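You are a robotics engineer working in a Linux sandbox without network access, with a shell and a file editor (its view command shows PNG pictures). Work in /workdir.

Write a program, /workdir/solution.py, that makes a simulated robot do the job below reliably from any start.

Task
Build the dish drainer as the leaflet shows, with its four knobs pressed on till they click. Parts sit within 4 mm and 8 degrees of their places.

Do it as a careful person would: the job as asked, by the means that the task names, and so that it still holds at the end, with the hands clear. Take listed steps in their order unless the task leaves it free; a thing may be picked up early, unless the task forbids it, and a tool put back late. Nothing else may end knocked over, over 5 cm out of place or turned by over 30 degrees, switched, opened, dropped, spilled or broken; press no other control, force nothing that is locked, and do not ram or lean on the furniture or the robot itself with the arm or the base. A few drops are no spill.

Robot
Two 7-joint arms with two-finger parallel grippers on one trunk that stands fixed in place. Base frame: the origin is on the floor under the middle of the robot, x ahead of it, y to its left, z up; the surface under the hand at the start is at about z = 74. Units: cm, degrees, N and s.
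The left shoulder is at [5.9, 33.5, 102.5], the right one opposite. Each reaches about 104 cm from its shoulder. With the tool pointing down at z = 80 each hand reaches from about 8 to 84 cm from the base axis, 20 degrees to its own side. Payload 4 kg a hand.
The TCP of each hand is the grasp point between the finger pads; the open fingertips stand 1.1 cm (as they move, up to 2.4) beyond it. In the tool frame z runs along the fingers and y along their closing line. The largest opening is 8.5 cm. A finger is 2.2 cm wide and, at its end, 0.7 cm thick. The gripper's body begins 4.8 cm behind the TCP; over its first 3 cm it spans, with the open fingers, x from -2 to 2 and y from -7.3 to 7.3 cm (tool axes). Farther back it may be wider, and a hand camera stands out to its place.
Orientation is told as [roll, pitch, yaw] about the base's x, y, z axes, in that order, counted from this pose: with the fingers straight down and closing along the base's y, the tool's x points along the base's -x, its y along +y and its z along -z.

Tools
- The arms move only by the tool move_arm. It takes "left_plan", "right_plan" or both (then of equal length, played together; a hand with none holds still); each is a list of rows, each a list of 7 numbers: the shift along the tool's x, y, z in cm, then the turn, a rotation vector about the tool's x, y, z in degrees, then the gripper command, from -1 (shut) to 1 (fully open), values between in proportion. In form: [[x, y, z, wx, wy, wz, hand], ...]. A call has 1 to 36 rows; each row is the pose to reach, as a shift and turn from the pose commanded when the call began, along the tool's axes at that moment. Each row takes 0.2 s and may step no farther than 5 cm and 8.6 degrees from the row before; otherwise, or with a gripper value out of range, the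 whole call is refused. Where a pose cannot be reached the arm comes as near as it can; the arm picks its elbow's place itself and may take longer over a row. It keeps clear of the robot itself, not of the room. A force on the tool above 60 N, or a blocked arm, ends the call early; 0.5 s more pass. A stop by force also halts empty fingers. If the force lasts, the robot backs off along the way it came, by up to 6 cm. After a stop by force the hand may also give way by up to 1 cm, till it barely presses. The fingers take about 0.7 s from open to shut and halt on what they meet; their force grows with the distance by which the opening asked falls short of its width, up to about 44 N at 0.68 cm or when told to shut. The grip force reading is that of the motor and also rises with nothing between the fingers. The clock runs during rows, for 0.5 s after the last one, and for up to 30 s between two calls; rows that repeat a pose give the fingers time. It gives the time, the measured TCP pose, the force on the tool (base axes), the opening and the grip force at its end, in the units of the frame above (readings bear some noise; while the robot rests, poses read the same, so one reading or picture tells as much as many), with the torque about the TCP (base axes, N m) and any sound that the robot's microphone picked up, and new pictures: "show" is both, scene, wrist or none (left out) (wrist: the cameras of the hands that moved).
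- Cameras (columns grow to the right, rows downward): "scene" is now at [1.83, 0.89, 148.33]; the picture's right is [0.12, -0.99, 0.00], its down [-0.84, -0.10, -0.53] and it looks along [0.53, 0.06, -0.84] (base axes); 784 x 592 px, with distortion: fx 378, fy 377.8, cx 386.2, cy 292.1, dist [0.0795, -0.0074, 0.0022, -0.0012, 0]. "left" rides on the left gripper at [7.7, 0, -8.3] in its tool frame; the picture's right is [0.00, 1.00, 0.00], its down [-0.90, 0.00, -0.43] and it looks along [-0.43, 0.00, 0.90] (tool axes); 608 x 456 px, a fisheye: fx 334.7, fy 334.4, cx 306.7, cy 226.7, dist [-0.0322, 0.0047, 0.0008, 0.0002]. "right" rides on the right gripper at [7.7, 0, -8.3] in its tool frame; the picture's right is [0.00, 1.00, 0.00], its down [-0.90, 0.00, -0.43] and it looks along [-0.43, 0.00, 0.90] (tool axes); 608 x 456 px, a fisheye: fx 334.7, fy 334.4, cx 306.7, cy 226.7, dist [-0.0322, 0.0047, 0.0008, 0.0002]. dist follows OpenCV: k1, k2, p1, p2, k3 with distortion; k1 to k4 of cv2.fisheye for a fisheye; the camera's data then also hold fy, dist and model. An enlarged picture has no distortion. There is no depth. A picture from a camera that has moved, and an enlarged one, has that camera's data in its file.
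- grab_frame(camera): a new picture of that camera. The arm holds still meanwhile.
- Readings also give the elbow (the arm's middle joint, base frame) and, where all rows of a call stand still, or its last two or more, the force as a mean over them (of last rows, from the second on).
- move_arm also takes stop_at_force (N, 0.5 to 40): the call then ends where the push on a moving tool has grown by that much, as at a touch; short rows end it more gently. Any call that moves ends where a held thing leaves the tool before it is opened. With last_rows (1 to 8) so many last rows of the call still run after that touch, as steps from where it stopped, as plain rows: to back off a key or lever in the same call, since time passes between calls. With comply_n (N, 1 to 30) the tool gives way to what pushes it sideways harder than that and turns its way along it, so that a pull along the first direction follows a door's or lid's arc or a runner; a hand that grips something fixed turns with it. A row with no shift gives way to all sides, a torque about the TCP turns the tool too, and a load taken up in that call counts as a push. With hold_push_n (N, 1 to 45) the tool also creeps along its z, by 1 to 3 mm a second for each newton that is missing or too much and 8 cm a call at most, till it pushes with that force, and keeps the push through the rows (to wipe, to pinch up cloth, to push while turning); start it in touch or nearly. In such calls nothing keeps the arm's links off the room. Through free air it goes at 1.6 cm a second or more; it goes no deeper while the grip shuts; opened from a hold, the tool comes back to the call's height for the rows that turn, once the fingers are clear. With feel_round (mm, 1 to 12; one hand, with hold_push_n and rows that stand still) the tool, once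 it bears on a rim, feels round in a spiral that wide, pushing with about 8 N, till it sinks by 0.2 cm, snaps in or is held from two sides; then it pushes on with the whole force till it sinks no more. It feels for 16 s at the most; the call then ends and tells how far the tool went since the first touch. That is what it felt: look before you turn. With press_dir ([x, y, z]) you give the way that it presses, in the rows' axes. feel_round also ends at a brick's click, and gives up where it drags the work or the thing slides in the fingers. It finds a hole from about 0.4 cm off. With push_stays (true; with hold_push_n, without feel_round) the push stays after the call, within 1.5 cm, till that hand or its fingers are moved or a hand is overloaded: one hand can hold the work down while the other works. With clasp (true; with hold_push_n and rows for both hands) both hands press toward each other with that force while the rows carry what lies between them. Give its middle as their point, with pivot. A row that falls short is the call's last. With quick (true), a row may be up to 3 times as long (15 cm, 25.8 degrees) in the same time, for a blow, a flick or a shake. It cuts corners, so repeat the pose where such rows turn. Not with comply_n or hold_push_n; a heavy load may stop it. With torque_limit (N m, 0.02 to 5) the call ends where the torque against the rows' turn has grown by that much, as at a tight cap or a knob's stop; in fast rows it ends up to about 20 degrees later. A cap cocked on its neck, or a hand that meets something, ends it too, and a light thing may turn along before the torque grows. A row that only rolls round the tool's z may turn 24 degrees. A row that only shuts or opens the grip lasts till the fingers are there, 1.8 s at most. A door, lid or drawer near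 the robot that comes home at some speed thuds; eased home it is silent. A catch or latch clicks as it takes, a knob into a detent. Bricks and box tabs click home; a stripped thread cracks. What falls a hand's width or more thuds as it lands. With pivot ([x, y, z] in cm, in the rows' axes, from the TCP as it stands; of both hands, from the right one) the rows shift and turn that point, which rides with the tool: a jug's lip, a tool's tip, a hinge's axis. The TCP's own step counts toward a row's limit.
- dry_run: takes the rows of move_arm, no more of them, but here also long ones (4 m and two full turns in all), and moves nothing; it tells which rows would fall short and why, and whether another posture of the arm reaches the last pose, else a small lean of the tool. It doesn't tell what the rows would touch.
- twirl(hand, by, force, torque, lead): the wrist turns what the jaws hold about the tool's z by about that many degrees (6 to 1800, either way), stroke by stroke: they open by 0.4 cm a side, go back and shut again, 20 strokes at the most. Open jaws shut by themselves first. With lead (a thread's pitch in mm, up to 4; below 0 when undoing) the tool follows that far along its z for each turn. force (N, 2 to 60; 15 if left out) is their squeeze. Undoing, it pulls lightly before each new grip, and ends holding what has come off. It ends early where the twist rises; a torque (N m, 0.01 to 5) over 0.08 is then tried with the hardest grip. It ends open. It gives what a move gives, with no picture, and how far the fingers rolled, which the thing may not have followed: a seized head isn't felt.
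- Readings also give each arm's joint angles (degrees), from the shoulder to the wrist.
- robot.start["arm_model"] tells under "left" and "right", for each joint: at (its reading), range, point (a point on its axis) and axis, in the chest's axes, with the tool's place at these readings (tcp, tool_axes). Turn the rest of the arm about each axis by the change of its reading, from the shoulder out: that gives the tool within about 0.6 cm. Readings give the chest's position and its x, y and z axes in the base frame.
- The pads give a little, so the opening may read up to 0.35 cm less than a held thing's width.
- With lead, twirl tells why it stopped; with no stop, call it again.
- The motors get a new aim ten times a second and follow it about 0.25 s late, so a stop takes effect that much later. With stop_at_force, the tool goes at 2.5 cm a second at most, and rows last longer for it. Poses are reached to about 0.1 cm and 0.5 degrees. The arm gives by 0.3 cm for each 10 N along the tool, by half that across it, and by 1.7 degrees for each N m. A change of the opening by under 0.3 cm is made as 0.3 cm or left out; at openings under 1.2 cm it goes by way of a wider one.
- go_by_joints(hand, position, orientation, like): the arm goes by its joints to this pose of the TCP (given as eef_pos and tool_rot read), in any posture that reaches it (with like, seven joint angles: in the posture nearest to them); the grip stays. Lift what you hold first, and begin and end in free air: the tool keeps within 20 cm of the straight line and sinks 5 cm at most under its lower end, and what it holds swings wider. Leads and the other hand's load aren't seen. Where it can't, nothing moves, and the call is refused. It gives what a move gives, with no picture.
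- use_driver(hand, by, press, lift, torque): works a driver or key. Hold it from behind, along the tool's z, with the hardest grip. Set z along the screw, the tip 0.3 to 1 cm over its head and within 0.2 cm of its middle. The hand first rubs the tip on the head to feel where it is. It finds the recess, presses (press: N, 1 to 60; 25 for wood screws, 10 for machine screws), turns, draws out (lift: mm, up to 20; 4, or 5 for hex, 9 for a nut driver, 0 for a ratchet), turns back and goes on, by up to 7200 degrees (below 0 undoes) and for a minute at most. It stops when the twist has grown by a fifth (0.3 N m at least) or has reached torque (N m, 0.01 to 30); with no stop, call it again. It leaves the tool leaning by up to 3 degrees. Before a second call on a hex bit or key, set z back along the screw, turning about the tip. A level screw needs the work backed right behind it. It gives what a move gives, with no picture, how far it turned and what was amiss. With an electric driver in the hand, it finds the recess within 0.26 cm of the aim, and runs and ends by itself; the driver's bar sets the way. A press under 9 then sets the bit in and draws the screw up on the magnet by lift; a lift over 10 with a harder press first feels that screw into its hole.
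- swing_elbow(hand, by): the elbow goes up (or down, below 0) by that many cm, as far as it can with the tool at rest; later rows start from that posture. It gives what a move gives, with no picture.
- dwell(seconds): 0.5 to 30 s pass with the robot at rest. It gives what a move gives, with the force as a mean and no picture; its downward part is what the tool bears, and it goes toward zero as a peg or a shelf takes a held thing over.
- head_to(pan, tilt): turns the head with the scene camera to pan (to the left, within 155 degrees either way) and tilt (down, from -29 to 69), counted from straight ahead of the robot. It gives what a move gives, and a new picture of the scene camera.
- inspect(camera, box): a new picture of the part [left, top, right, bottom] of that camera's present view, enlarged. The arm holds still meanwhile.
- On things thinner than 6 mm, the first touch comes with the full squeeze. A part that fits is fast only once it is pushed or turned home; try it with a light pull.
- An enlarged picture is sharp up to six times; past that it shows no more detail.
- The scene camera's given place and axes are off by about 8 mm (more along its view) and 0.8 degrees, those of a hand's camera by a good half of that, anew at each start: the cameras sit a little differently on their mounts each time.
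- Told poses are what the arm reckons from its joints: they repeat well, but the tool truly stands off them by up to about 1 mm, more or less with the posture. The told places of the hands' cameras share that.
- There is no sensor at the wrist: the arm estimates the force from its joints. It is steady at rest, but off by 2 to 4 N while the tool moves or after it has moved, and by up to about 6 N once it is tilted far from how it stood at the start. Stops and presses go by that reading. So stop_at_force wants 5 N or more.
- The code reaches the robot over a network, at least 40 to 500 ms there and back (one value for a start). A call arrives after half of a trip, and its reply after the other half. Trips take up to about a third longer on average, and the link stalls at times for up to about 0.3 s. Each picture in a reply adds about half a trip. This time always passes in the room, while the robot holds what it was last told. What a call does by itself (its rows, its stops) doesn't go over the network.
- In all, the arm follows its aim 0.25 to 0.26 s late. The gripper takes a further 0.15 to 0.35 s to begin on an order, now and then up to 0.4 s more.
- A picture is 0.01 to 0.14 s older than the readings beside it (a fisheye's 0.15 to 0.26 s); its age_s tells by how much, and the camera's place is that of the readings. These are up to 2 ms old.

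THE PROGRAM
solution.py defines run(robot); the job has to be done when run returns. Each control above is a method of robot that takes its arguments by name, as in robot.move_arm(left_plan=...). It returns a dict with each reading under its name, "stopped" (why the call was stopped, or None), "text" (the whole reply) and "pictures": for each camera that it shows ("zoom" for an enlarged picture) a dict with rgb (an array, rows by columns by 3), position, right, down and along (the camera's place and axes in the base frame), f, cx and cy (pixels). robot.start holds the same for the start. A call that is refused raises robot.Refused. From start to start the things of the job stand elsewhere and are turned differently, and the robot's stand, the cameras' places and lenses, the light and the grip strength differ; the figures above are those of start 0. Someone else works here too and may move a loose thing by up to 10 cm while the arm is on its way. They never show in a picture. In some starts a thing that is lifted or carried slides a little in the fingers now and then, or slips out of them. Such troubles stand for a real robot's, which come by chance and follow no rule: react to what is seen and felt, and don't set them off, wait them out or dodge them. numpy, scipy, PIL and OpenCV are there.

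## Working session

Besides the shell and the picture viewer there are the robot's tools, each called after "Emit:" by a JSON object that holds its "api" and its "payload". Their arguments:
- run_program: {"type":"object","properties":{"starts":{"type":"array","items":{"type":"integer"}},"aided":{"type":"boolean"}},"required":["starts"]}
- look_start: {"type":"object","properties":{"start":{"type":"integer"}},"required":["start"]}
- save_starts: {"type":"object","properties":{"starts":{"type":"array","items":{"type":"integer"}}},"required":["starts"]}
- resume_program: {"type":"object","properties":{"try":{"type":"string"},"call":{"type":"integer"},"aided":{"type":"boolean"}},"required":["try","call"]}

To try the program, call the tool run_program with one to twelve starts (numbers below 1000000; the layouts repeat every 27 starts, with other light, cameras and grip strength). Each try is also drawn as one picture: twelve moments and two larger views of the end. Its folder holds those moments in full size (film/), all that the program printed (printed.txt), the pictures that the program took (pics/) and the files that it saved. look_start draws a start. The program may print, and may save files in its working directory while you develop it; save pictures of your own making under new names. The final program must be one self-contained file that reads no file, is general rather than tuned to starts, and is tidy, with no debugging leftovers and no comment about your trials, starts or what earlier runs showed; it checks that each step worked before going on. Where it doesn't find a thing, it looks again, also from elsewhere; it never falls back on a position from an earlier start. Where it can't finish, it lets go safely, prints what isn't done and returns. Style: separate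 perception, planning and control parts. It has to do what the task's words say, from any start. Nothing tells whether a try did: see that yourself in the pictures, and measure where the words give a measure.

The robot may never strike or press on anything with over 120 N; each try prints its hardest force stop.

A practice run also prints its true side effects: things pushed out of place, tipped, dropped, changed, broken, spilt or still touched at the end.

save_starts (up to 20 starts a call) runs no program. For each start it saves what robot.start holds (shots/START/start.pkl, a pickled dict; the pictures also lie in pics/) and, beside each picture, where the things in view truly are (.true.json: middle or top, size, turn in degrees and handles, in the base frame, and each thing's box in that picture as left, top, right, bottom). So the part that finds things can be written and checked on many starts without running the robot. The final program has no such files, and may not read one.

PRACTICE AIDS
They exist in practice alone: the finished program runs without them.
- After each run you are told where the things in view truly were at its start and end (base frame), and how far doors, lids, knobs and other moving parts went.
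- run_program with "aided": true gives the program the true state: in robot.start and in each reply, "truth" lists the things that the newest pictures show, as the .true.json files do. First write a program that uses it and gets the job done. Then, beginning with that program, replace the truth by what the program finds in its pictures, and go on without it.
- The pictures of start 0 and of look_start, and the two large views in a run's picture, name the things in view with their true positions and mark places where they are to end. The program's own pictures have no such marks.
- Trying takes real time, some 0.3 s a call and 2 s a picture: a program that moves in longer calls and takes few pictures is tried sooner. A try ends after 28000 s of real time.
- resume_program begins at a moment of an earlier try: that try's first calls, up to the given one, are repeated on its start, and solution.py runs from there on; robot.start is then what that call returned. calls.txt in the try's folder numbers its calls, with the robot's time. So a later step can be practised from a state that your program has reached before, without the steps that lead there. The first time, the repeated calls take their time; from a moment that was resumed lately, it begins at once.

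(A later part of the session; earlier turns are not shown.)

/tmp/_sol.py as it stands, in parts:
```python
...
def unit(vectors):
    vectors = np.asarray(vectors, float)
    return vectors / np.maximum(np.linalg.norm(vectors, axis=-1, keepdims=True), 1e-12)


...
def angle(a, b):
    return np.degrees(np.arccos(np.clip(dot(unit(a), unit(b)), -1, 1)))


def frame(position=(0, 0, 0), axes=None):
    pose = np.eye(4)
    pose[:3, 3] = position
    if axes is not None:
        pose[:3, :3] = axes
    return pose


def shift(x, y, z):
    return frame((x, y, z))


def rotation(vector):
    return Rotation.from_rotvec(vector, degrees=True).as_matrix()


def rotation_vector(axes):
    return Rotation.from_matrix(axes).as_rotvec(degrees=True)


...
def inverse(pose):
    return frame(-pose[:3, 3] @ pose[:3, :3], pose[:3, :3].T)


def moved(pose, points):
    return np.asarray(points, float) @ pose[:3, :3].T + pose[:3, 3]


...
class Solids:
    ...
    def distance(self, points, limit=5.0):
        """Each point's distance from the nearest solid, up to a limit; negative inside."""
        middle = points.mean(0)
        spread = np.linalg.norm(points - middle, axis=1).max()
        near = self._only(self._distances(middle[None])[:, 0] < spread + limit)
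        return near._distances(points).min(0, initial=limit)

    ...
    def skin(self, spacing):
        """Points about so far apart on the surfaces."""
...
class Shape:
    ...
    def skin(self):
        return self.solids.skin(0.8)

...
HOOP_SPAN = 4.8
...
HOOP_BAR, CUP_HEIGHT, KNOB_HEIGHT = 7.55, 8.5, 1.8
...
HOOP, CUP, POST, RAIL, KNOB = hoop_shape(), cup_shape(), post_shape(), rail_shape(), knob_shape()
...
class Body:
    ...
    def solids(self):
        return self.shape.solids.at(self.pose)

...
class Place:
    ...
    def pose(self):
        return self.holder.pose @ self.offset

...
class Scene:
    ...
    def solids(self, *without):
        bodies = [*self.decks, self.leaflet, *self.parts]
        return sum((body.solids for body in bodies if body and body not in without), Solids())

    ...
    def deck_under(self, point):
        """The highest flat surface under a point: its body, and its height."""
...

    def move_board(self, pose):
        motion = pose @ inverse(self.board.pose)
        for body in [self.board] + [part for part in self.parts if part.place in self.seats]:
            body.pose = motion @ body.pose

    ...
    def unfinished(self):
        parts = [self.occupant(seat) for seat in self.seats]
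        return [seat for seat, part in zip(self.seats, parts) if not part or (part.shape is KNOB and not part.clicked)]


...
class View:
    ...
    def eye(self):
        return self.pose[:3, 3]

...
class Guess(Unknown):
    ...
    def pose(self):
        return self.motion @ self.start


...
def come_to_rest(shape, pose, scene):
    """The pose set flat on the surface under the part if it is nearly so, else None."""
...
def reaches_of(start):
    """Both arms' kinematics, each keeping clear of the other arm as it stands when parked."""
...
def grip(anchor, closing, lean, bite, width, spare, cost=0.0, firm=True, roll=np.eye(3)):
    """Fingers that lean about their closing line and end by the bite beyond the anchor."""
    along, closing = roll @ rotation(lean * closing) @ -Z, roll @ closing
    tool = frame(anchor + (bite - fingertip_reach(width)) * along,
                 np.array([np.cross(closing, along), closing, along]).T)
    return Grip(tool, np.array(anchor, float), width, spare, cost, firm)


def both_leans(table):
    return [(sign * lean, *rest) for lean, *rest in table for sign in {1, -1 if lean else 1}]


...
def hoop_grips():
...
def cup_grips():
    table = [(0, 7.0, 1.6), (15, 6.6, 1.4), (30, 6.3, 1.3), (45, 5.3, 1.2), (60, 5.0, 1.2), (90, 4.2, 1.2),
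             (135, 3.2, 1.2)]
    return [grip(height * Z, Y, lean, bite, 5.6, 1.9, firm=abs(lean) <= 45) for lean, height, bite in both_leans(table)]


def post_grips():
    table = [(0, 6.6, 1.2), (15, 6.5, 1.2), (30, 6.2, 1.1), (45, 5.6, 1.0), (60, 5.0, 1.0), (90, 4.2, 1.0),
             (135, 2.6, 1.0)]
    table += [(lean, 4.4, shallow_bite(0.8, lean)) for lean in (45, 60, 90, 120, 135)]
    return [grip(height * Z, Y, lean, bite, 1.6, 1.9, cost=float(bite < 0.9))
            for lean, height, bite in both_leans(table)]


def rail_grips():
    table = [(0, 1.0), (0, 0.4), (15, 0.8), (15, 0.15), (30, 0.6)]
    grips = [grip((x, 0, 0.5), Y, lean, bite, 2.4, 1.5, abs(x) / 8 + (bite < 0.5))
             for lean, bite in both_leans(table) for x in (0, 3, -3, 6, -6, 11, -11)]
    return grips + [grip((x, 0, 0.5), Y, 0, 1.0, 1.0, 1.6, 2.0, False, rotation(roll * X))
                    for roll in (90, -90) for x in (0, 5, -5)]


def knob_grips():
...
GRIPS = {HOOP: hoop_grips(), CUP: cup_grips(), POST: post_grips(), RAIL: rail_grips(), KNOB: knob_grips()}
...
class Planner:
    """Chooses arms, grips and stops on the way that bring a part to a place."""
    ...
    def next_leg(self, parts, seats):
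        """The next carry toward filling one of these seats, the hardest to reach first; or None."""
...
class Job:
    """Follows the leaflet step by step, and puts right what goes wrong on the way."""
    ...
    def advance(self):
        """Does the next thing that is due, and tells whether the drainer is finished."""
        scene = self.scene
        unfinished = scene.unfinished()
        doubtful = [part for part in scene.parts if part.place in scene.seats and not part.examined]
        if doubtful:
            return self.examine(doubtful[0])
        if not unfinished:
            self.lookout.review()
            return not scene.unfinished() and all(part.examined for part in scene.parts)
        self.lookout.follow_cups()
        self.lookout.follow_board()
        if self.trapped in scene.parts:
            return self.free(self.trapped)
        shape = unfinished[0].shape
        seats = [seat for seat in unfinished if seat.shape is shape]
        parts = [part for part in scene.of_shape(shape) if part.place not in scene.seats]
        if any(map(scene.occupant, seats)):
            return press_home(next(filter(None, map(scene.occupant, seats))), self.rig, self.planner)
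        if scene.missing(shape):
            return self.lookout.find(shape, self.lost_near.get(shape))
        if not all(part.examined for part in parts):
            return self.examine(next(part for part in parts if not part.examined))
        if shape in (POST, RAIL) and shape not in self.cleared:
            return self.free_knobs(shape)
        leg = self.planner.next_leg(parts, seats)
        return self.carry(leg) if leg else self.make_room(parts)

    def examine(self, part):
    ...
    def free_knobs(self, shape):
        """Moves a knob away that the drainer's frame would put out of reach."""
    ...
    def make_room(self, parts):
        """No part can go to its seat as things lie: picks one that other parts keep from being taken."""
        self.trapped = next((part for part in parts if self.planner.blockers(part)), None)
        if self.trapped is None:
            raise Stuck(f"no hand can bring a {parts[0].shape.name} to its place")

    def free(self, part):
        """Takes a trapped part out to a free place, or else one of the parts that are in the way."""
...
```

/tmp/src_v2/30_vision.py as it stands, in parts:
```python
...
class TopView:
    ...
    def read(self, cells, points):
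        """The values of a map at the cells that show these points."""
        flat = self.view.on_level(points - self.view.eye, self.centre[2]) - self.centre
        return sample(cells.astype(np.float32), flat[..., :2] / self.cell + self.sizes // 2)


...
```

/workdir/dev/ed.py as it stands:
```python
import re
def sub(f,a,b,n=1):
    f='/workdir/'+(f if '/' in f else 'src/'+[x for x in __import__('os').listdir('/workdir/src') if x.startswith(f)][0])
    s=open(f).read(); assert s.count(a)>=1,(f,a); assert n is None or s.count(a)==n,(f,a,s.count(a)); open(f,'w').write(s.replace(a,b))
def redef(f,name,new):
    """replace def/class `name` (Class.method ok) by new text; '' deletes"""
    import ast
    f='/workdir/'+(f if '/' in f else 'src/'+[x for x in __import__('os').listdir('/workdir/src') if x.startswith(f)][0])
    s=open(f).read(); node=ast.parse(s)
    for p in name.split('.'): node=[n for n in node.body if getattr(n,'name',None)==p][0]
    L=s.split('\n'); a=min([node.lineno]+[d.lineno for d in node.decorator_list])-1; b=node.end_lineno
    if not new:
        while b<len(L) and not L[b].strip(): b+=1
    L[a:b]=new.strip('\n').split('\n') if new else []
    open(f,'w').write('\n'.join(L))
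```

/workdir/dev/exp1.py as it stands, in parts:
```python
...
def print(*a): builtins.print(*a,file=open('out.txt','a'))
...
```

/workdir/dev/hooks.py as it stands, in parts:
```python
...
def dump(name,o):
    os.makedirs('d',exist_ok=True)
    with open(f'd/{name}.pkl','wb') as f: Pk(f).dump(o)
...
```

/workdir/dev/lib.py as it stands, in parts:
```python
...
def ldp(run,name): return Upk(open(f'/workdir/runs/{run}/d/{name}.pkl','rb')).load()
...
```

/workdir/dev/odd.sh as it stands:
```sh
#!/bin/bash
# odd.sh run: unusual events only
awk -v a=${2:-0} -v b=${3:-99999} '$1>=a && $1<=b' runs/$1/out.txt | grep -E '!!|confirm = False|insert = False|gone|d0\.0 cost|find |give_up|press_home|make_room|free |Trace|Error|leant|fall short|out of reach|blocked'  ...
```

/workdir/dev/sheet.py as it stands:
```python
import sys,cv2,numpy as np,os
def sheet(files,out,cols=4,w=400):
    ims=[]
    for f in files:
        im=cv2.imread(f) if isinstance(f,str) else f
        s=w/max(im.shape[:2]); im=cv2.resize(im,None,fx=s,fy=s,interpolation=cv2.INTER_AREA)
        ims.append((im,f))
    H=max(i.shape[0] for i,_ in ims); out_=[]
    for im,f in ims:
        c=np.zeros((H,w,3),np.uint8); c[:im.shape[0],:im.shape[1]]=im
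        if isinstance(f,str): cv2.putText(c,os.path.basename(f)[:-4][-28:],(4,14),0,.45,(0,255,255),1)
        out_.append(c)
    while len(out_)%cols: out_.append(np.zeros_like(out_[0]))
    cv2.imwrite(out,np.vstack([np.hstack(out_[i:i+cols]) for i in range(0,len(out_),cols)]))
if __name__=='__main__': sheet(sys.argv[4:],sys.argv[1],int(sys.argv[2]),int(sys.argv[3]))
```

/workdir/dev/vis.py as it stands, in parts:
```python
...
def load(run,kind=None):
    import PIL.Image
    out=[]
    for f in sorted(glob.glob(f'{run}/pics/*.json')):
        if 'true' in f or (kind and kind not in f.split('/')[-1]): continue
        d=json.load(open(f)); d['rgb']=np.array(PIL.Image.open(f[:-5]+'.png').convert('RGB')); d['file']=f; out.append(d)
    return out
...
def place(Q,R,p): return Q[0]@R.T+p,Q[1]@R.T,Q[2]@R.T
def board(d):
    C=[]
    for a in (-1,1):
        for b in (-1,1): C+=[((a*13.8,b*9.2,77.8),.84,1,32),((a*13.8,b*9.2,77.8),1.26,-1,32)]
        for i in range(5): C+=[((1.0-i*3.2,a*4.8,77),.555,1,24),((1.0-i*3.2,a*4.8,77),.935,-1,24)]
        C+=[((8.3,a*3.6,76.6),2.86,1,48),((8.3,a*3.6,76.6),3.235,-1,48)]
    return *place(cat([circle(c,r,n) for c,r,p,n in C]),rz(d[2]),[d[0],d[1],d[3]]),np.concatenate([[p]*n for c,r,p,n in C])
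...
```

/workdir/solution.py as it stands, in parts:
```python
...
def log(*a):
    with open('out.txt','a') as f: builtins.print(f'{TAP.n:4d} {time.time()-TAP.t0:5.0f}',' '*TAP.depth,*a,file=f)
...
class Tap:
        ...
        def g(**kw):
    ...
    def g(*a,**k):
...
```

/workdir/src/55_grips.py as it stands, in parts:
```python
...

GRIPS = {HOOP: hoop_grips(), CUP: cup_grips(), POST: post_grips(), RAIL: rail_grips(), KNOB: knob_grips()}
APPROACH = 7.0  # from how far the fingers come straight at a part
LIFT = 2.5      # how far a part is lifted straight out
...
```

View /workdir/dev/o.png

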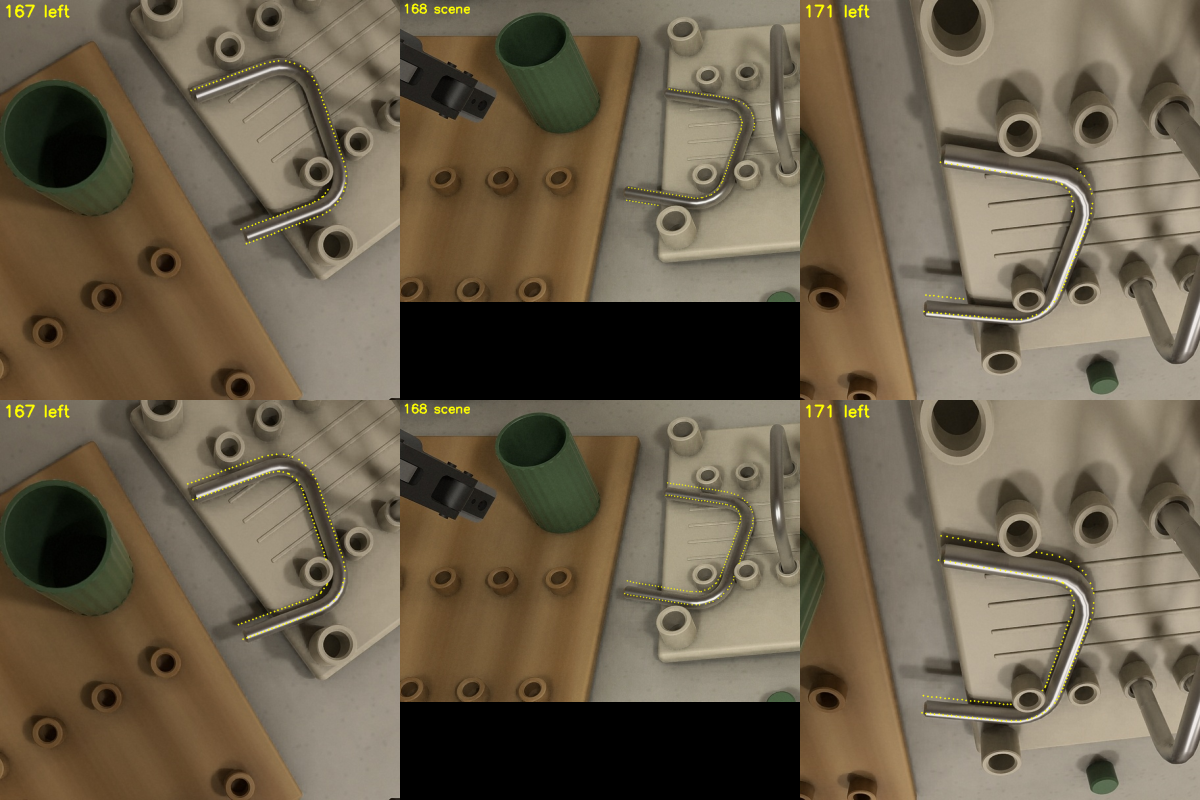

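```bash
cd /workdir; for s in 45 2 5 19 20; do echo == $s; W=150 dev/odd.sh 019_start$s | grep -v "^ *[0-9]* [0-9]* carry Leg(knob"; grep -E ' sight = ' runs/019_start$s/out.txt | grep -v "up \[ *-\?0\. " | head -0; done
```

```text
== 45
 85 162 !! DROP at [47.63 -2.48 87.39] 1.07
 96 179 find hoop [47.65 -2.52 80.87]
 241 472 !! DROP at [ 51.04 -10.01 85.34] 1.02
 391 741 !! DROP at [ 38. -15.04 86.75] 1.05
 406 765 find post [ 38.02 -15.01 82.83]
 434 825 !! DROP at [ 49.1 -25.1 90.34] 0.40
 448 850 find rail [ 49.04 -25.14 77.23]
 514 989 find knob
 589 1138 !! DROP at [ 28.07 -11.26 79.23] 0.04
 603 1163 find knob [ 28.07 -11.24 75.01]
== 2
 105 199 !! DROP at [48.12 9.76 87.2 ] 0.99
 116 218 find hoop [48.14 9.73 80.67]
 252 556 !! DROP at [36.22 39.27 93.76] 0.35
 276 601 carry Leg(cup [45.4 37.12 78.62] tilt 97.8 [err [-0.1 -0.08 0.12] t98] left grip 9 tilt 8/0 -> [47.39 30.64 77.9 ] d0.0 cost 13.1)
 605 1191 !! DROP at [ 53.9 -33.91 86.49] 0.29
 619 1209 find knob [ 53.91 -33.91 76.83]
 660 1302 carry !! Mishap there is no free way for the hand
== 5
 171 338 !! DROP at [57.07 15.98 87.1 ] 1.13
 182 359 find hoop [57.1 16.01 80.98]
 219 452 confirm = False cup [62.22 38.3 79.47] [err [ 2.72 -5. 0.07] t0] cup [ 0.27 -0.32 0. 0.03 0.01 -0. ] sup 0.03 seen 1.9
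 219 452 carry !! Mishap the cup is not where it was
 248 515 !! DROP at [62.65 0.01 94.78] 0.72
 339 695 !! DROP at [66.07 18.95 93.61] 0.79
 348 712 find post [66.09 18.93 82.7 ]
 446 943 give_up
 457 961 carry !! Mishap there is no free way for the hand
 505 1059 !! DROP at [ 59.35 -28.09 90.55] 0.26
 518 1082 find rail [ 55.96 -27.76 76.33]
 571 1199 insert = False off [0.06 0.16 1.16] click False
 713 1473 !! DROP at [47.5 16.91 89.31] 0.98
 726 1499 find knob [47.47 16.92 86.65]
 747 1550 press_home knob [47.59 16.8 85.32] [err [-0.01 -0.2 -0.08] t0] placed
== 19
 205 433 confirm = False cup [55.71 46.23 79.46] [err [3.01 5.43 0.06] t0] cup [-0.04 -0.16 0. -0.01 -0.02 0. ] sup -0.00 seen 2.0
 205 433 carry !! Mishap the cup is not where it was
== 20
 149 303 !! DROP at [52.35 15.72 87.23] 0.95
 161 330 find hoop [52.43 15.7 80.99]
 232 494 !! DROP at [55.46 9.43 94.97] 0.59
 291 622 carry Leg(cup [67.61 9.35 77.81] tilt 105.6 [err [ 0.11 -0.05 0.01] t74] left grip 10 tilt 16/0 -> [56.52 35.69 78.01] d0.0 cost 13.4)
 316 667 confirm = False cup [52.33 35.64 77.98] tilt 89.7 [err [ 0.13 2.24 -0.02] t90] cup [ 0.2 -0.34 -0.36 -0.01 -0.76 -0.39] sup 0.08 seen 1.6
 331 704 carry Leg(cup [52.23 33.4 78.02] tilt 90.0 [err [ 0.03 -0. 0.02] t90] left grip 9 tilt 0/0 -> [55.27 38.69 78.01] d0.0 cost 13.1)
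```

```bash
cd /workdir; cat dev/plan_test.py; python -c "import mujoco" 2>&1 | tail -1
```

```text
exec(open('/workdir/dev/lib.py').read())
import os; FL=int(os.environ.get('FL',90))
def truth_scene(n):
    st=pickle.load(open(f'/workdir/shots/{n}/start.pkl','rb')); th={}
    for f in glob.glob(f'/workdir/shots/{n}/pics/*.true.json'):
        j=json.load(open(f))
        for t in (j['things'] if isinstance(j,dict) else j): th[(t['name'],tuple(t['centre']))]=t
    th=list(th.values()); sc=Scene(74); b=[t for t in th if 'board' in t['name']][0]
    sc.board=Body(BOARD,frame((*b['centre'][:2],74),rotation(b['yaw']*Z))); sc.seats=seats_on(sc.board)
    sc.leaflet=Body(LEAFLET,shift(b['centre'][0]+18,b['centre'][1],74))
    for kind in ('hoop','post'):
        c=np.array([t['centre'] for t in th if t['name'].endswith(kind)]); u=np.linalg.svd((c-c.mean(0))[:,:2])[2][0]
        if kind=='hoop': u*=np.sign(u[1]); P=frame((*c.mean(0)[:2],74),rotation((np.degrees(np.arctan2(u[1],u[0]))-90)*Z))@shift(6,0,0)
        else: u*=np.sign(u[0]); P=frame((*c.mean(0)[:2],74),rotation(np.degrees(np.arctan2(u[1],u[0]))*Z))@shift(0,-9,0)
        tr=Body(HOOP_TRAY if kind=='hoop' else POST_TRAY,P); sc.trays.append(tr); sc.rests+=rests_on(tr)
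    sc.parts=[Part(r.shape,r.pose,r,True) for r in sc.rests]
    for t in th:
        s=KIND.get(t['name'])
        if s in (CUP,KNOB):
            up=rotation(-t['tilt']*Y)@Z if t['tilt']>45 else Z
            if t['tilt']>45: up=X if t['tilt']<135 else -Z
            sc.parts.append(Part(s,laid_down(s,up,t['yaw']+FL,t['centre'],max(sc.floor(t['centre']),t['centre'][2]-(HALF[s.name] if abs(up[2])>.5 else 99))),None,True))
    tr=sc.trays[1]
    for p in [(3.3,2.6,1.2),(-9,2.6,1.2),(10,2.6,1.2)]:
        q=moved(tr.pose,p)
        if sc.missing(KNOB) and all(np.linalg.norm(k.middle-q)>4 for k in sc.parts): sc.parts.append(Part(KNOB,frame(q),None,True))
    bx=b['centre'][0]
    sc.bare_spots=[(np.array([x,y,74.]),min(x-(bx-22),8)) for x in np.arange(bx-19,bx+18,3) for y in np.arange(-55,58,3)]
    return st,sc
def describe(leg,sc):
    T,P=leg.pick.pose@leg.grip.tool,leg.put.pose@leg.grip.tool
    return f"{leg.part.shape.name[0]}{leg.side[0].upper()}{angle(T[:3,2],-Z):.0f}/{angle(P[:3,2],-Z):.0f}{'' if leg.place in sc.seats else '~'}({leg.cost-4:.1f})"
def one(n):
    st,sc=truth_scene(n); pl=Planner(sc,reaches_of(st)); out=[]; t0=time.time()
    for i in range(40):
        un=sc.unfinished()
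        if not un: break
        sh=un[0].shape; seats=[s for s in un if s.shape is sh]; parts=[p for p in sc.of_shape(sh) if p.place not in sc.seats]
        leg=pl.next_leg(parts,seats)
        if not leg: out.append(f'STUCK {[show(p.pose) for p in parts]}'); break
        d=describe(leg,sc)
        if leg.cost>5.8: out.append(d)
        leg.part.pose=leg.put.pose; leg.part.place=leg.place if leg.place in sc.seats+sc.rests else None; leg.part.clicked=True
    print(n,i,f'{time.time()-t0:.0f}s',' '.join(out),flush=True)
if __name__=='__main__':
    print({s.name:len(g) for s,g in GRIPS.items()})
    import multiprocessing as mp
    mp.Pool(2).map(one,[int(a) for a in sys.argv[1:]] or range(27),1)
```

```bash
cd /workdir; export OMP_NUM_THREADS=1; cat > dev/fall_gen.py <<'P'
# generate fallen poses (crude quasi-static settle) in saved job states -> dev/falls.pkl
exec(open('/workdir/dev/lib.py').read())
import os
def settle(shape,pose,S,rng):
    sk=shape.solids.skin(.35); c=sk.mean(0); sk=sk-c; rg=np.sqrt((sk**2).sum(1).mean())
    p=moved(pose,c); R=pose[:3,:3]; hist=[]
    for it in range(900):
        w=sk@R.T; d=S.distance(p+w,3.)
        if d.min()>.3: p=p-Z*(d.min()-.1); continue
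        k=np.argsort(d)[:60]; k=k[d[k]<.15]; g=np.array([0,0,-.07,0,0,0.])+rng.normal(0,.002,6)
        if len(k):
            q=p+w[k]; n=unit(np.stack([S.distance(q+.02*a,3.)-S.distance(q-.02*a,3.) for a in (X,Y,Z)],-1))
            J=np.c_[n,np.cross(w[k],n)/rg]; b=-np.minimum(d[k],.15).clip(-.1,1)-J@g
            u=optimize.nnls(np.vstack([J.T,b]),np.r_[np.zeros(6),1],maxiter=2000)[0]; r=np.vstack([J.T,b])@u-np.r_[np.zeros(6),1]
            if abs(r[-1])>1e-6: g=g+np.clip(-r[:6]/r[-1],-.15,.15)
        p=p+g[:3]; R=rotation(np.degrees(g[3:]/rg))@R; hist.append(p[2])
        if len(hist)>60 and hist[-60]-p[2]<.05: break
    P=frame(p-R@c,R); return P if S.distance(moved(P,shape.skin)).min()>-.2 else None
def states(run):
    for n in sorted(int(f[1:-4]) for f in os.listdir(f'/workdir/runs/{run}/d') if f[0]=='s'): yield n
def one(i):
    rng=np.random.default_rng(i); shape=[HOOP,CUP,POST,RAIL,KNOB][i%5]
    run=rng.choice([os.path.basename(r) for r in sorted(glob.glob('/workdir/runs/01[89]_*'))]); ns=list(states(run)); rng.shuffle(ns)
    for n in ns:
        sc=ldp(run,f's{n}').scene; un=sc.unfinished()
        if un and un[0].shape is shape and len(sc.parts)==17: break
    else: return
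    c=[k for k,p in enumerate(sc.parts) if p.shape is shape and p.place not in sc.seats]
    if not c: return
    k=rng.choice(c); part=sc.parts[k]; seat=rng.choice([s for s in un if s.shape is shape]); t=min(1,rng.uniform(0,1.3))
    xy=part.middle*(1-t)+seat.pose[:3,3]*t+rng.normal(0,2.5,3)
    R=rotation(rng.uniform(0,360)*Z)@rotation(rng.uniform(30,100)*(X if shape is not RAIL else .1*X))
    if shape is RAIL: R=rotation(rng.normal(0,12)*Z)@rotation(t*rotation_vector(seat.pose[:3,:3]@part.pose[:3,:3].T))@part.pose[:3,:3]
    P=settle(shape,frame((*xy[:2],95)-R@shape.middle,R),sc.solids(part),rng)
    return P is not None and (str(run),n,int(k),P)
import multiprocessing as mp
F=[f for f in mp.Pool(2).map(one,range(220),1) if f]; pickle.dump(F,open('/workdir/dev/falls.pkl','wb')); print(len(F))
P
time python dev/fall_gen.py
```

```text
198
real	1m29.146s
user	2m32.175s
sys	0m20.794s
```

```bash
cd /workdir; export OMP_NUM_THREADS=1; python - <<'P'
exec(open('/workdir/dev/ed.py').read())
sub('25','''    def move_board(self''','''    def strays(self):
        """The loose parts that lie on the board, or reach over it."""
        return [part for part in self.parts
                if not part.place and any(self.deck_under(point)[0] is self.board for point in part.skin[::5])]

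    def move_board(self''')
sub('90','''        if shape in (POST, RAIL) and shape not in self.cleared:
            return self.free_knobs(shape)
        leg = self.planner.next_leg(parts, seats)
        return self.carry(leg) if leg else self.make_room(parts)
''','''        for stray in scene.strays():
            if stray.shape is not shape:
                return self.free(stray)
            parts = [stray]
        if shape in (POST, RAIL) and shape not in self.cleared:
            return self.free_knobs(shape)
        leg = self.planner.next_leg(parts, seats)
        return self.carry(leg) if leg else self.make_room(parts)
''')
P
cat > dev/fall_test.py <<'P'
exec(open('/workdir/dev/lib.py').read())
import os
F=pickle.load(open('/workdir/dev/falls.pkl','rb'))
class Stub:
    def __getattr__(s,n): return lambda *a,**k: None
def setup(i):
    run,n,k,P=F[i]; old=ldp(run,f's{n}'); job=Job.__new__(Job); job.__dict__=old.__dict__; sc=job.scene; part=sc.parts[k]
    job.planner=Planner(sc,reaches_of(pickle.load(open('/workdir/shots/0/start.pkl','rb'))))
    for p in sc.parts: p.examined=True
    part.place=None; rested=come_to_rest(part.shape,P,sc); sc.settle(part,P if rested is None else rested); job.lookout=Stub(); job.trapped=None
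    return job,sc,part
def one(i):
    job,sc,part=setup(i); log=[]; t0=time.time(); P0=part.pose; seated=[p for p in sc.parts if p.place in sc.seats]+[part]
    def carry(leg):
        T,Q=leg.pick.pose@leg.grip.tool,leg.put.pose@leg.grip.tool
        log.append(f"{leg.part.shape.name[0]}{'*'*(leg.part is part)}{leg.side[0].upper()}g{GRIPS[leg.part.shape].index(leg.grip)}:{angle(T[:3,2],-Z):.0f}/{angle(Q[:3,2],-Z):.0f}{'' if leg.place in sc.seats else '~'}({leg.cost:.0f})")
        leg.part.place=None; sc.settle(leg.part,leg.place.pose); leg.part.clicked=leg.part.shape is KNOB and leg.part.place in sc.seats
    job.carry=carry; res='LOOP'
    try:
        for _ in range(22):
            if all(p.place in sc.seats for p in seated): res='ok'; break
            job.advance()
    except Stuck as e: res='STUCK '+str(e)[-28:]
    except Exception as e: import traceback; res='CRASH '+traceback.format_exc()[-300:]
    b=moved(inverse(sc.board.pose),moved(P0,part.shape.middle))
    s=f"{i} {part.shape.name} at {b.round(1)} up {P0[2,:3].round(2)} {time.time()-t0:.0f}s {res} {' '.join(log)}"
    with open('/tmp/fall_log.txt','a') as f: print(s,file=f)
    return part.shape.name,res[:5],s
if __name__=='__main__':
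    import multiprocessing as mp
    open('/tmp/fall_log.txt','w')
    a=sys.argv[1:]; I=[int(x) for x in a if x.isdigit()] or [i for i in range(len(F)) if not a or ldp(F[i][0],f's{F[i][1]}').scene.parts[F[i][2]].shape.name in a]
    R=mp.Pool(2).map(one,I,1); print(sorted(collections.Counter(r[:2] for r in R).items()))
    for r in sorted(R):
        if r[1]!='ok': print(r[2][:200])
P
nohup python dev/fall_test.py > /tmp/ft.txt 2>&1 &
sleep 560; wc -l /tmp/fall_log.txt; cat /tmp/ft.txt
```

```text
113 /tmp/fall_log.txt
```

```bash
sleep 420; wc -l /tmp/fall_log.txt; cat /tmp/ft.txt
```

```text
163 /tmp/fall_log.txt
```

```bash
sleep 270; wc -l /tmp/fall_log.txt; cat /tmp/ft.txt
```

```text
204 /tmp/fall_log.txt
```

```bash
sleep 45; cat /tmp/ft.txt; pgrep -f fall_test | wc -l;  wc -l /tmp/fall_log.txt
```

```text
[(('cup', 'ok'), 41), (('hoop', 'STUCK'), 6), (('hoop', 'ok'), 34), (('knob', 'CRASH'), 1), (('knob', 'STUCK'), 8), (('knob', 'ok'), 31), (('post', 'LOOP'), 1), (('post', 'STUCK'), 19), (('post', 'ok'), 22), (('rail', 'STUCK'), 1), (('rail', 'ok'), 34)]
146 hoop at [-10.4   2.5   7.3] up [-0.65  0.57  0.5 ] 8s STUCK es where no hand can take it 
180 hoop at [-21.1  -4.2   1.7] up [-0.  1. -0.] 3s STUCK an bring a hoop to its place hLg3:15/15(5) hLg3:15/15(5)
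189 hoop at [-10.9  -2.9   2.7] up [-0.13  0.99 -0.  ] 4s STUCK es where no hand can take it hLg0:0/0~(5) hLg0:0/0~(5)
43 hoop at [-9.6  0.7  5.1] up [-0.23  0.7  -0.67] 0s STUCK an bring a hoop to its place 
48 hoop at [-34.2  -2.9   1.7] up [0. 1. 0.] 1s STUCK an bring a hoop to its place hLg0:0/0(5)
93 hoop at [-15.1  -8.    1.9] up [ 0.01  1.   -0.06] 5s STUCK an bring a hoop to its place 
87 knob at [16.7 -9.4  0.9] up [0. 0. 1.] 0s CRASH el
    if path and arm.move(path, opening, ask_first=True) and arm.is_at(pose):
                ~~~~~~~~^^^^^^^^^^^^^^^^^^^^^^^^^^^^^^^
  File "/tmp/
117 knob at [17.1 -9.   0.9] up [ 0. -0. -1.] 19s STUCK an bring a knob to its place kLg1:15/15(7) kRg0:0/0(5) kRg35:1/0~(22) kLg4:55/35~(15) kRg0:0/0(4)
140 knob at [ 16.2 -10.9   1.1] up [-0.38 -0.92 -0.  ] 8s STUCK an bring a knob to its place kRg1:15/15(7)
153 knob at [16.4  6.   1.1] up [1. 0. 0.] 190s STUCK an bring a knob to its place kLg0:2/0(5) kLg12:0/0~(22) kRg4:55/35~(14) kLg0:0/0(4) kRg34:0/0~(21) kLg4:55/35~(15) kRg0:0/0(4)
161 knob at [12.6 13.   1.1] up [ 0.  1. -0.] 8s STUCK an bring a knob to its place kLg0:0/0(5) kRg0:0/0(5) kLg0:0/0(5)
170 knob at [13.  12.3  0.9] up [-0. -0. -1.] 106s STUCK an bring a knob to its place kRg24:1/0~(15) kLg0:0/0(5) kRg34:3/0~(24) kLg4:55/35~(16) kLg0:0/0(5) kRg19:35/55~(26) kLg4:55/35~(15) kRg0:0/0(4)
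3 knob at [18.   7.   2.3] up [-0.71  0.71  0.  ] 11s STUCK an bring a knob to its place kLg0:0/0(5) kRg0:0/0(4)
33 knob at [16.8 -8.6  1.3] up [ 0.    0.62 -0.79] 11s STUCK an bring a knob to its place 
92 knob at [ 13.9 -12.1   1.1] up [ 0. -1. -0.] 32s STUCK an bring a knob to its place 
75 post at [19.9  7.1  2.5] up [-0.11  0.98  0.16] 69s LOOP pLg0:0/0(4) pRg0:0/0~(6) pRg0:0/0~(6) pRg0:0/0~(6) pRg0:0/0~(6) pRg0:0/0~(6) pRg0:0/0~(6) pRg0:0/0~(6) pRg0:0/0~(6) pRg0:0/0~(6) pRg0:0/0~(6
100 post at [11.8 -9.1  2.4] up [-0.38  0.92 -0.  ] 17s STUCK an bring a post to its place 
110 post at [22.4 16.2  2. ] up [-0.  1.  0.] 2s STUCK an bring a post to its place 
115 post at [-12.8  -7.1   2.4] up [ 0.6  0.8 -0. ] 22s STUCK an bring a post to its place 
124 post at [ 11.2 -11.8   2. ] up [ 0.    0.94 -0.33] 42s STUCK an bring a post to its place 
138 post at [ 12.  -10.5   2.6] up [ 0.76  0.51 -0.4 ] 3s STUCK an bring a post to its place 
148 post at [18.7 -0.   2.2] up [ 0.    1.   -0.06] 32s STUCK an bring a post to its place kLg0:1/0~(6)
151 post at [ 16.2 -13.9   0.8] up [-0.04  1.   -0.  ] 5s STUCK an bring a post to its place 
156 post at [10.  -9.9  2.5] up [-0.1   0.99  0.09] 28s STUCK an bring a post to its place 
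182 post at [ 16.3 -10.4   0.8] up [1.   0.09 0.  ] 10s STUCK an bring a post to its place pLg0:0/0(5) pRg0:0/0(4)
191 post at [ 20.  -10.4   2.5] up [-0.08  0.99  0.15] 8s STUCK an bring a post to its place pLg0:0/0(5) pRg0:0/0(5) pRg0:0/0(4)
196 post at [-6.3  6.5  2.4] up [-0.92 -0.38  0.  ] 30s STUCK an bring a post to its place 
2 post at [16.5 11.2  2.2] up [ 0.43  0.9  -0.06] 3s STUCK an bring a post to its place 
31 post at [21.6 -7.3  2. ] up [-0.  1.  0.] 4s STUCK an bring a post to its place pLg0:0/0(5) pRg0:0/0(4)
58 post at [18.8 12.5  2. ] up [-0.  1.  0.] 14s STUCK an bring a post to its place 
66 post at [23.1 -0.   2. ] up [-0.92  0.38 -0.  ] 5s STUCK an bring a post to its place pLg0:0/0(5) pRg0:0/0(5) pLg0:0/0(4)
70 post at [13.  -6.4  2.4] up [0.13 0.99 0.  ] 15s STUCK an bring a post to its place 
80 post at [ 10.7 -13.3   0.8] up [-0.  1.  0.] 6s STUCK an bring a post to its place pRg0:0/0(5) pRg0:0/0(4)
85 post at [22.2  5.6  2. ] up [ 0.92 -0.38  0.  ] 10s STUCK an bring a post to its place pRg0:0/0(5) pLg0:0/0(5) pLg0:0/0(4)
90 post at [ 9.9 -7.5  2.4] up [ 0.64  0.77 -0.  ] 5s STUCK an bring a post to its place 
149 rail at [31.8  0.5  2.3] up [-0.02 -0.28  0.96] 11s STUCK es where no hand can take it 
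0
205 /tmp/fall_log.txt
```

```bash
cd /workdir; export OMP_NUM_THREADS=1; cp -r src /tmp/src_v3; python - <<'P'
exec(open('/workdir/dev/ed.py').read())
sub('55','''GRIPS = {HOOP: hoop_grips(), CUP: cup_grips(), POST: post_grips(), RAIL: rail_grips(), KNOB: knob_grips()}
''','''def makeshift_grips(shape):
    """Grips anywhere on a part and with any corner of the pads, only good for getting it out of a tight spot."""
    level, across = np.eye(3), rotation(90 * Y)
    if shape is HOOP:
        rods = [((x, 0, HOOP_BAR), level) for x in (0, 2.2)] + [((4.15, 0, 6.9), rotation(45 * Y))]
        rods += [((HOOP_SPAN, 0, z), across) for z in (0.6, 2.0, 3.6, 5.0)]
        sites = [(anchor, 1.0, axes @ rotation(roll * X)) for anchor, axes in rods for roll in range(0, 360, 15)]
        ways = [(0, 0.8, 0), (0, 0.42, 0), (0, 0.2, 0)] + both_leans([(20, 0.05, 0), (35, 0.5, 0), (70, 0.5, 0)])
    elif shape is RAIL:
        sites = [((x, 0, 0.5), width, rotation(roll * X)) for x in (0, 4, 8, 11, 14.5, -4, -8, -11, -14.5)
                 for roll, width in ((0, 2.4), (90, 1.0), (-90, 1.0))]
        ways = both_leans([(0, 0.4, 0), (0, 0.1, 0), (15, 0.1, 0), (30, 0.1, 0), (50, 0.3, 0)])
    else:
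        sites = {POST: [(z * Z, 1.6, across) for z in (0.4, 1.8, 3.2, 4.6, 6.0, 7.2)] + [(9.3 * Z, 1.0, across)],
                 CUP: [(z * Z, 5.6, across) for z in (1.0, 4.2, 7.5)] + [((0, 2.65, 7.8), 0.3, across)],
                 KNOB: [(0.9 * Z, 2.2, across), (0.9 * Z, 1.8, rotation(90 * X))]}[shape]
        leans = range(0, 360, 15) if sites[-1][1] == 1.8 else range(-90, 91, 15)
        ways = list(itertools.product(leans, (0.55, 0.15, -0.2), (0, 0.7, -0.7) if shape is KNOB else (0,)))
    grips = []
    for (anchor, width, axes), (lean, bite, aside) in itertools.product(sites, ways):
        grips.append(grip(anchor, Y, lean, bite, width, 1.6, 4 - 4 * bite + 2 * abs(aside), False, axes))
        grips[-1].tool = grips[-1].tool @ shift(aside, 0, 0)
    return grips


GRIPS = {HOOP: hoop_grips(), CUP: cup_grips(), POST: post_grips(), RAIL: rail_grips(), KNOB: knob_grips()}
''')
P
grep -n "GRIPS" src/*.py dev/hooks.py | cut -c1-150
```

```text
src/55_grips.py:103:GRIPS = {HOOP: hoop_grips(), CUP: cup_grips(), POST: post_grips(), RAIL: rail_grips(), KNOB: knob_grips()}
src/55_grips.py:229:        tools = poses @ np.array([g.tool for g in GRIPS[shape]])[:, None]
src/55_grips.py:232:            self.efforts[key] = np.array([self.effort(side, tools) + [[g.cost / 2] for g in GRIPS[shape]]
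src/55_grips.py:261:        shape, grips, places = part.shape, GRIPS[part.shape], [part.place, *stops, *goals]
src/55_grips.py:316:            tools = equivalents(seat.shape, seat.pose) @ GRIPS[seat.shape][0].tool
dev/hooks.py:40:    if isinstance(o,Leg): return f"Leg({fmt(o.part)} {o.side} grip {GRIPS[o.part.shape].index(o.grip)} tilt {angle((o.pick.pose@o.grip
```

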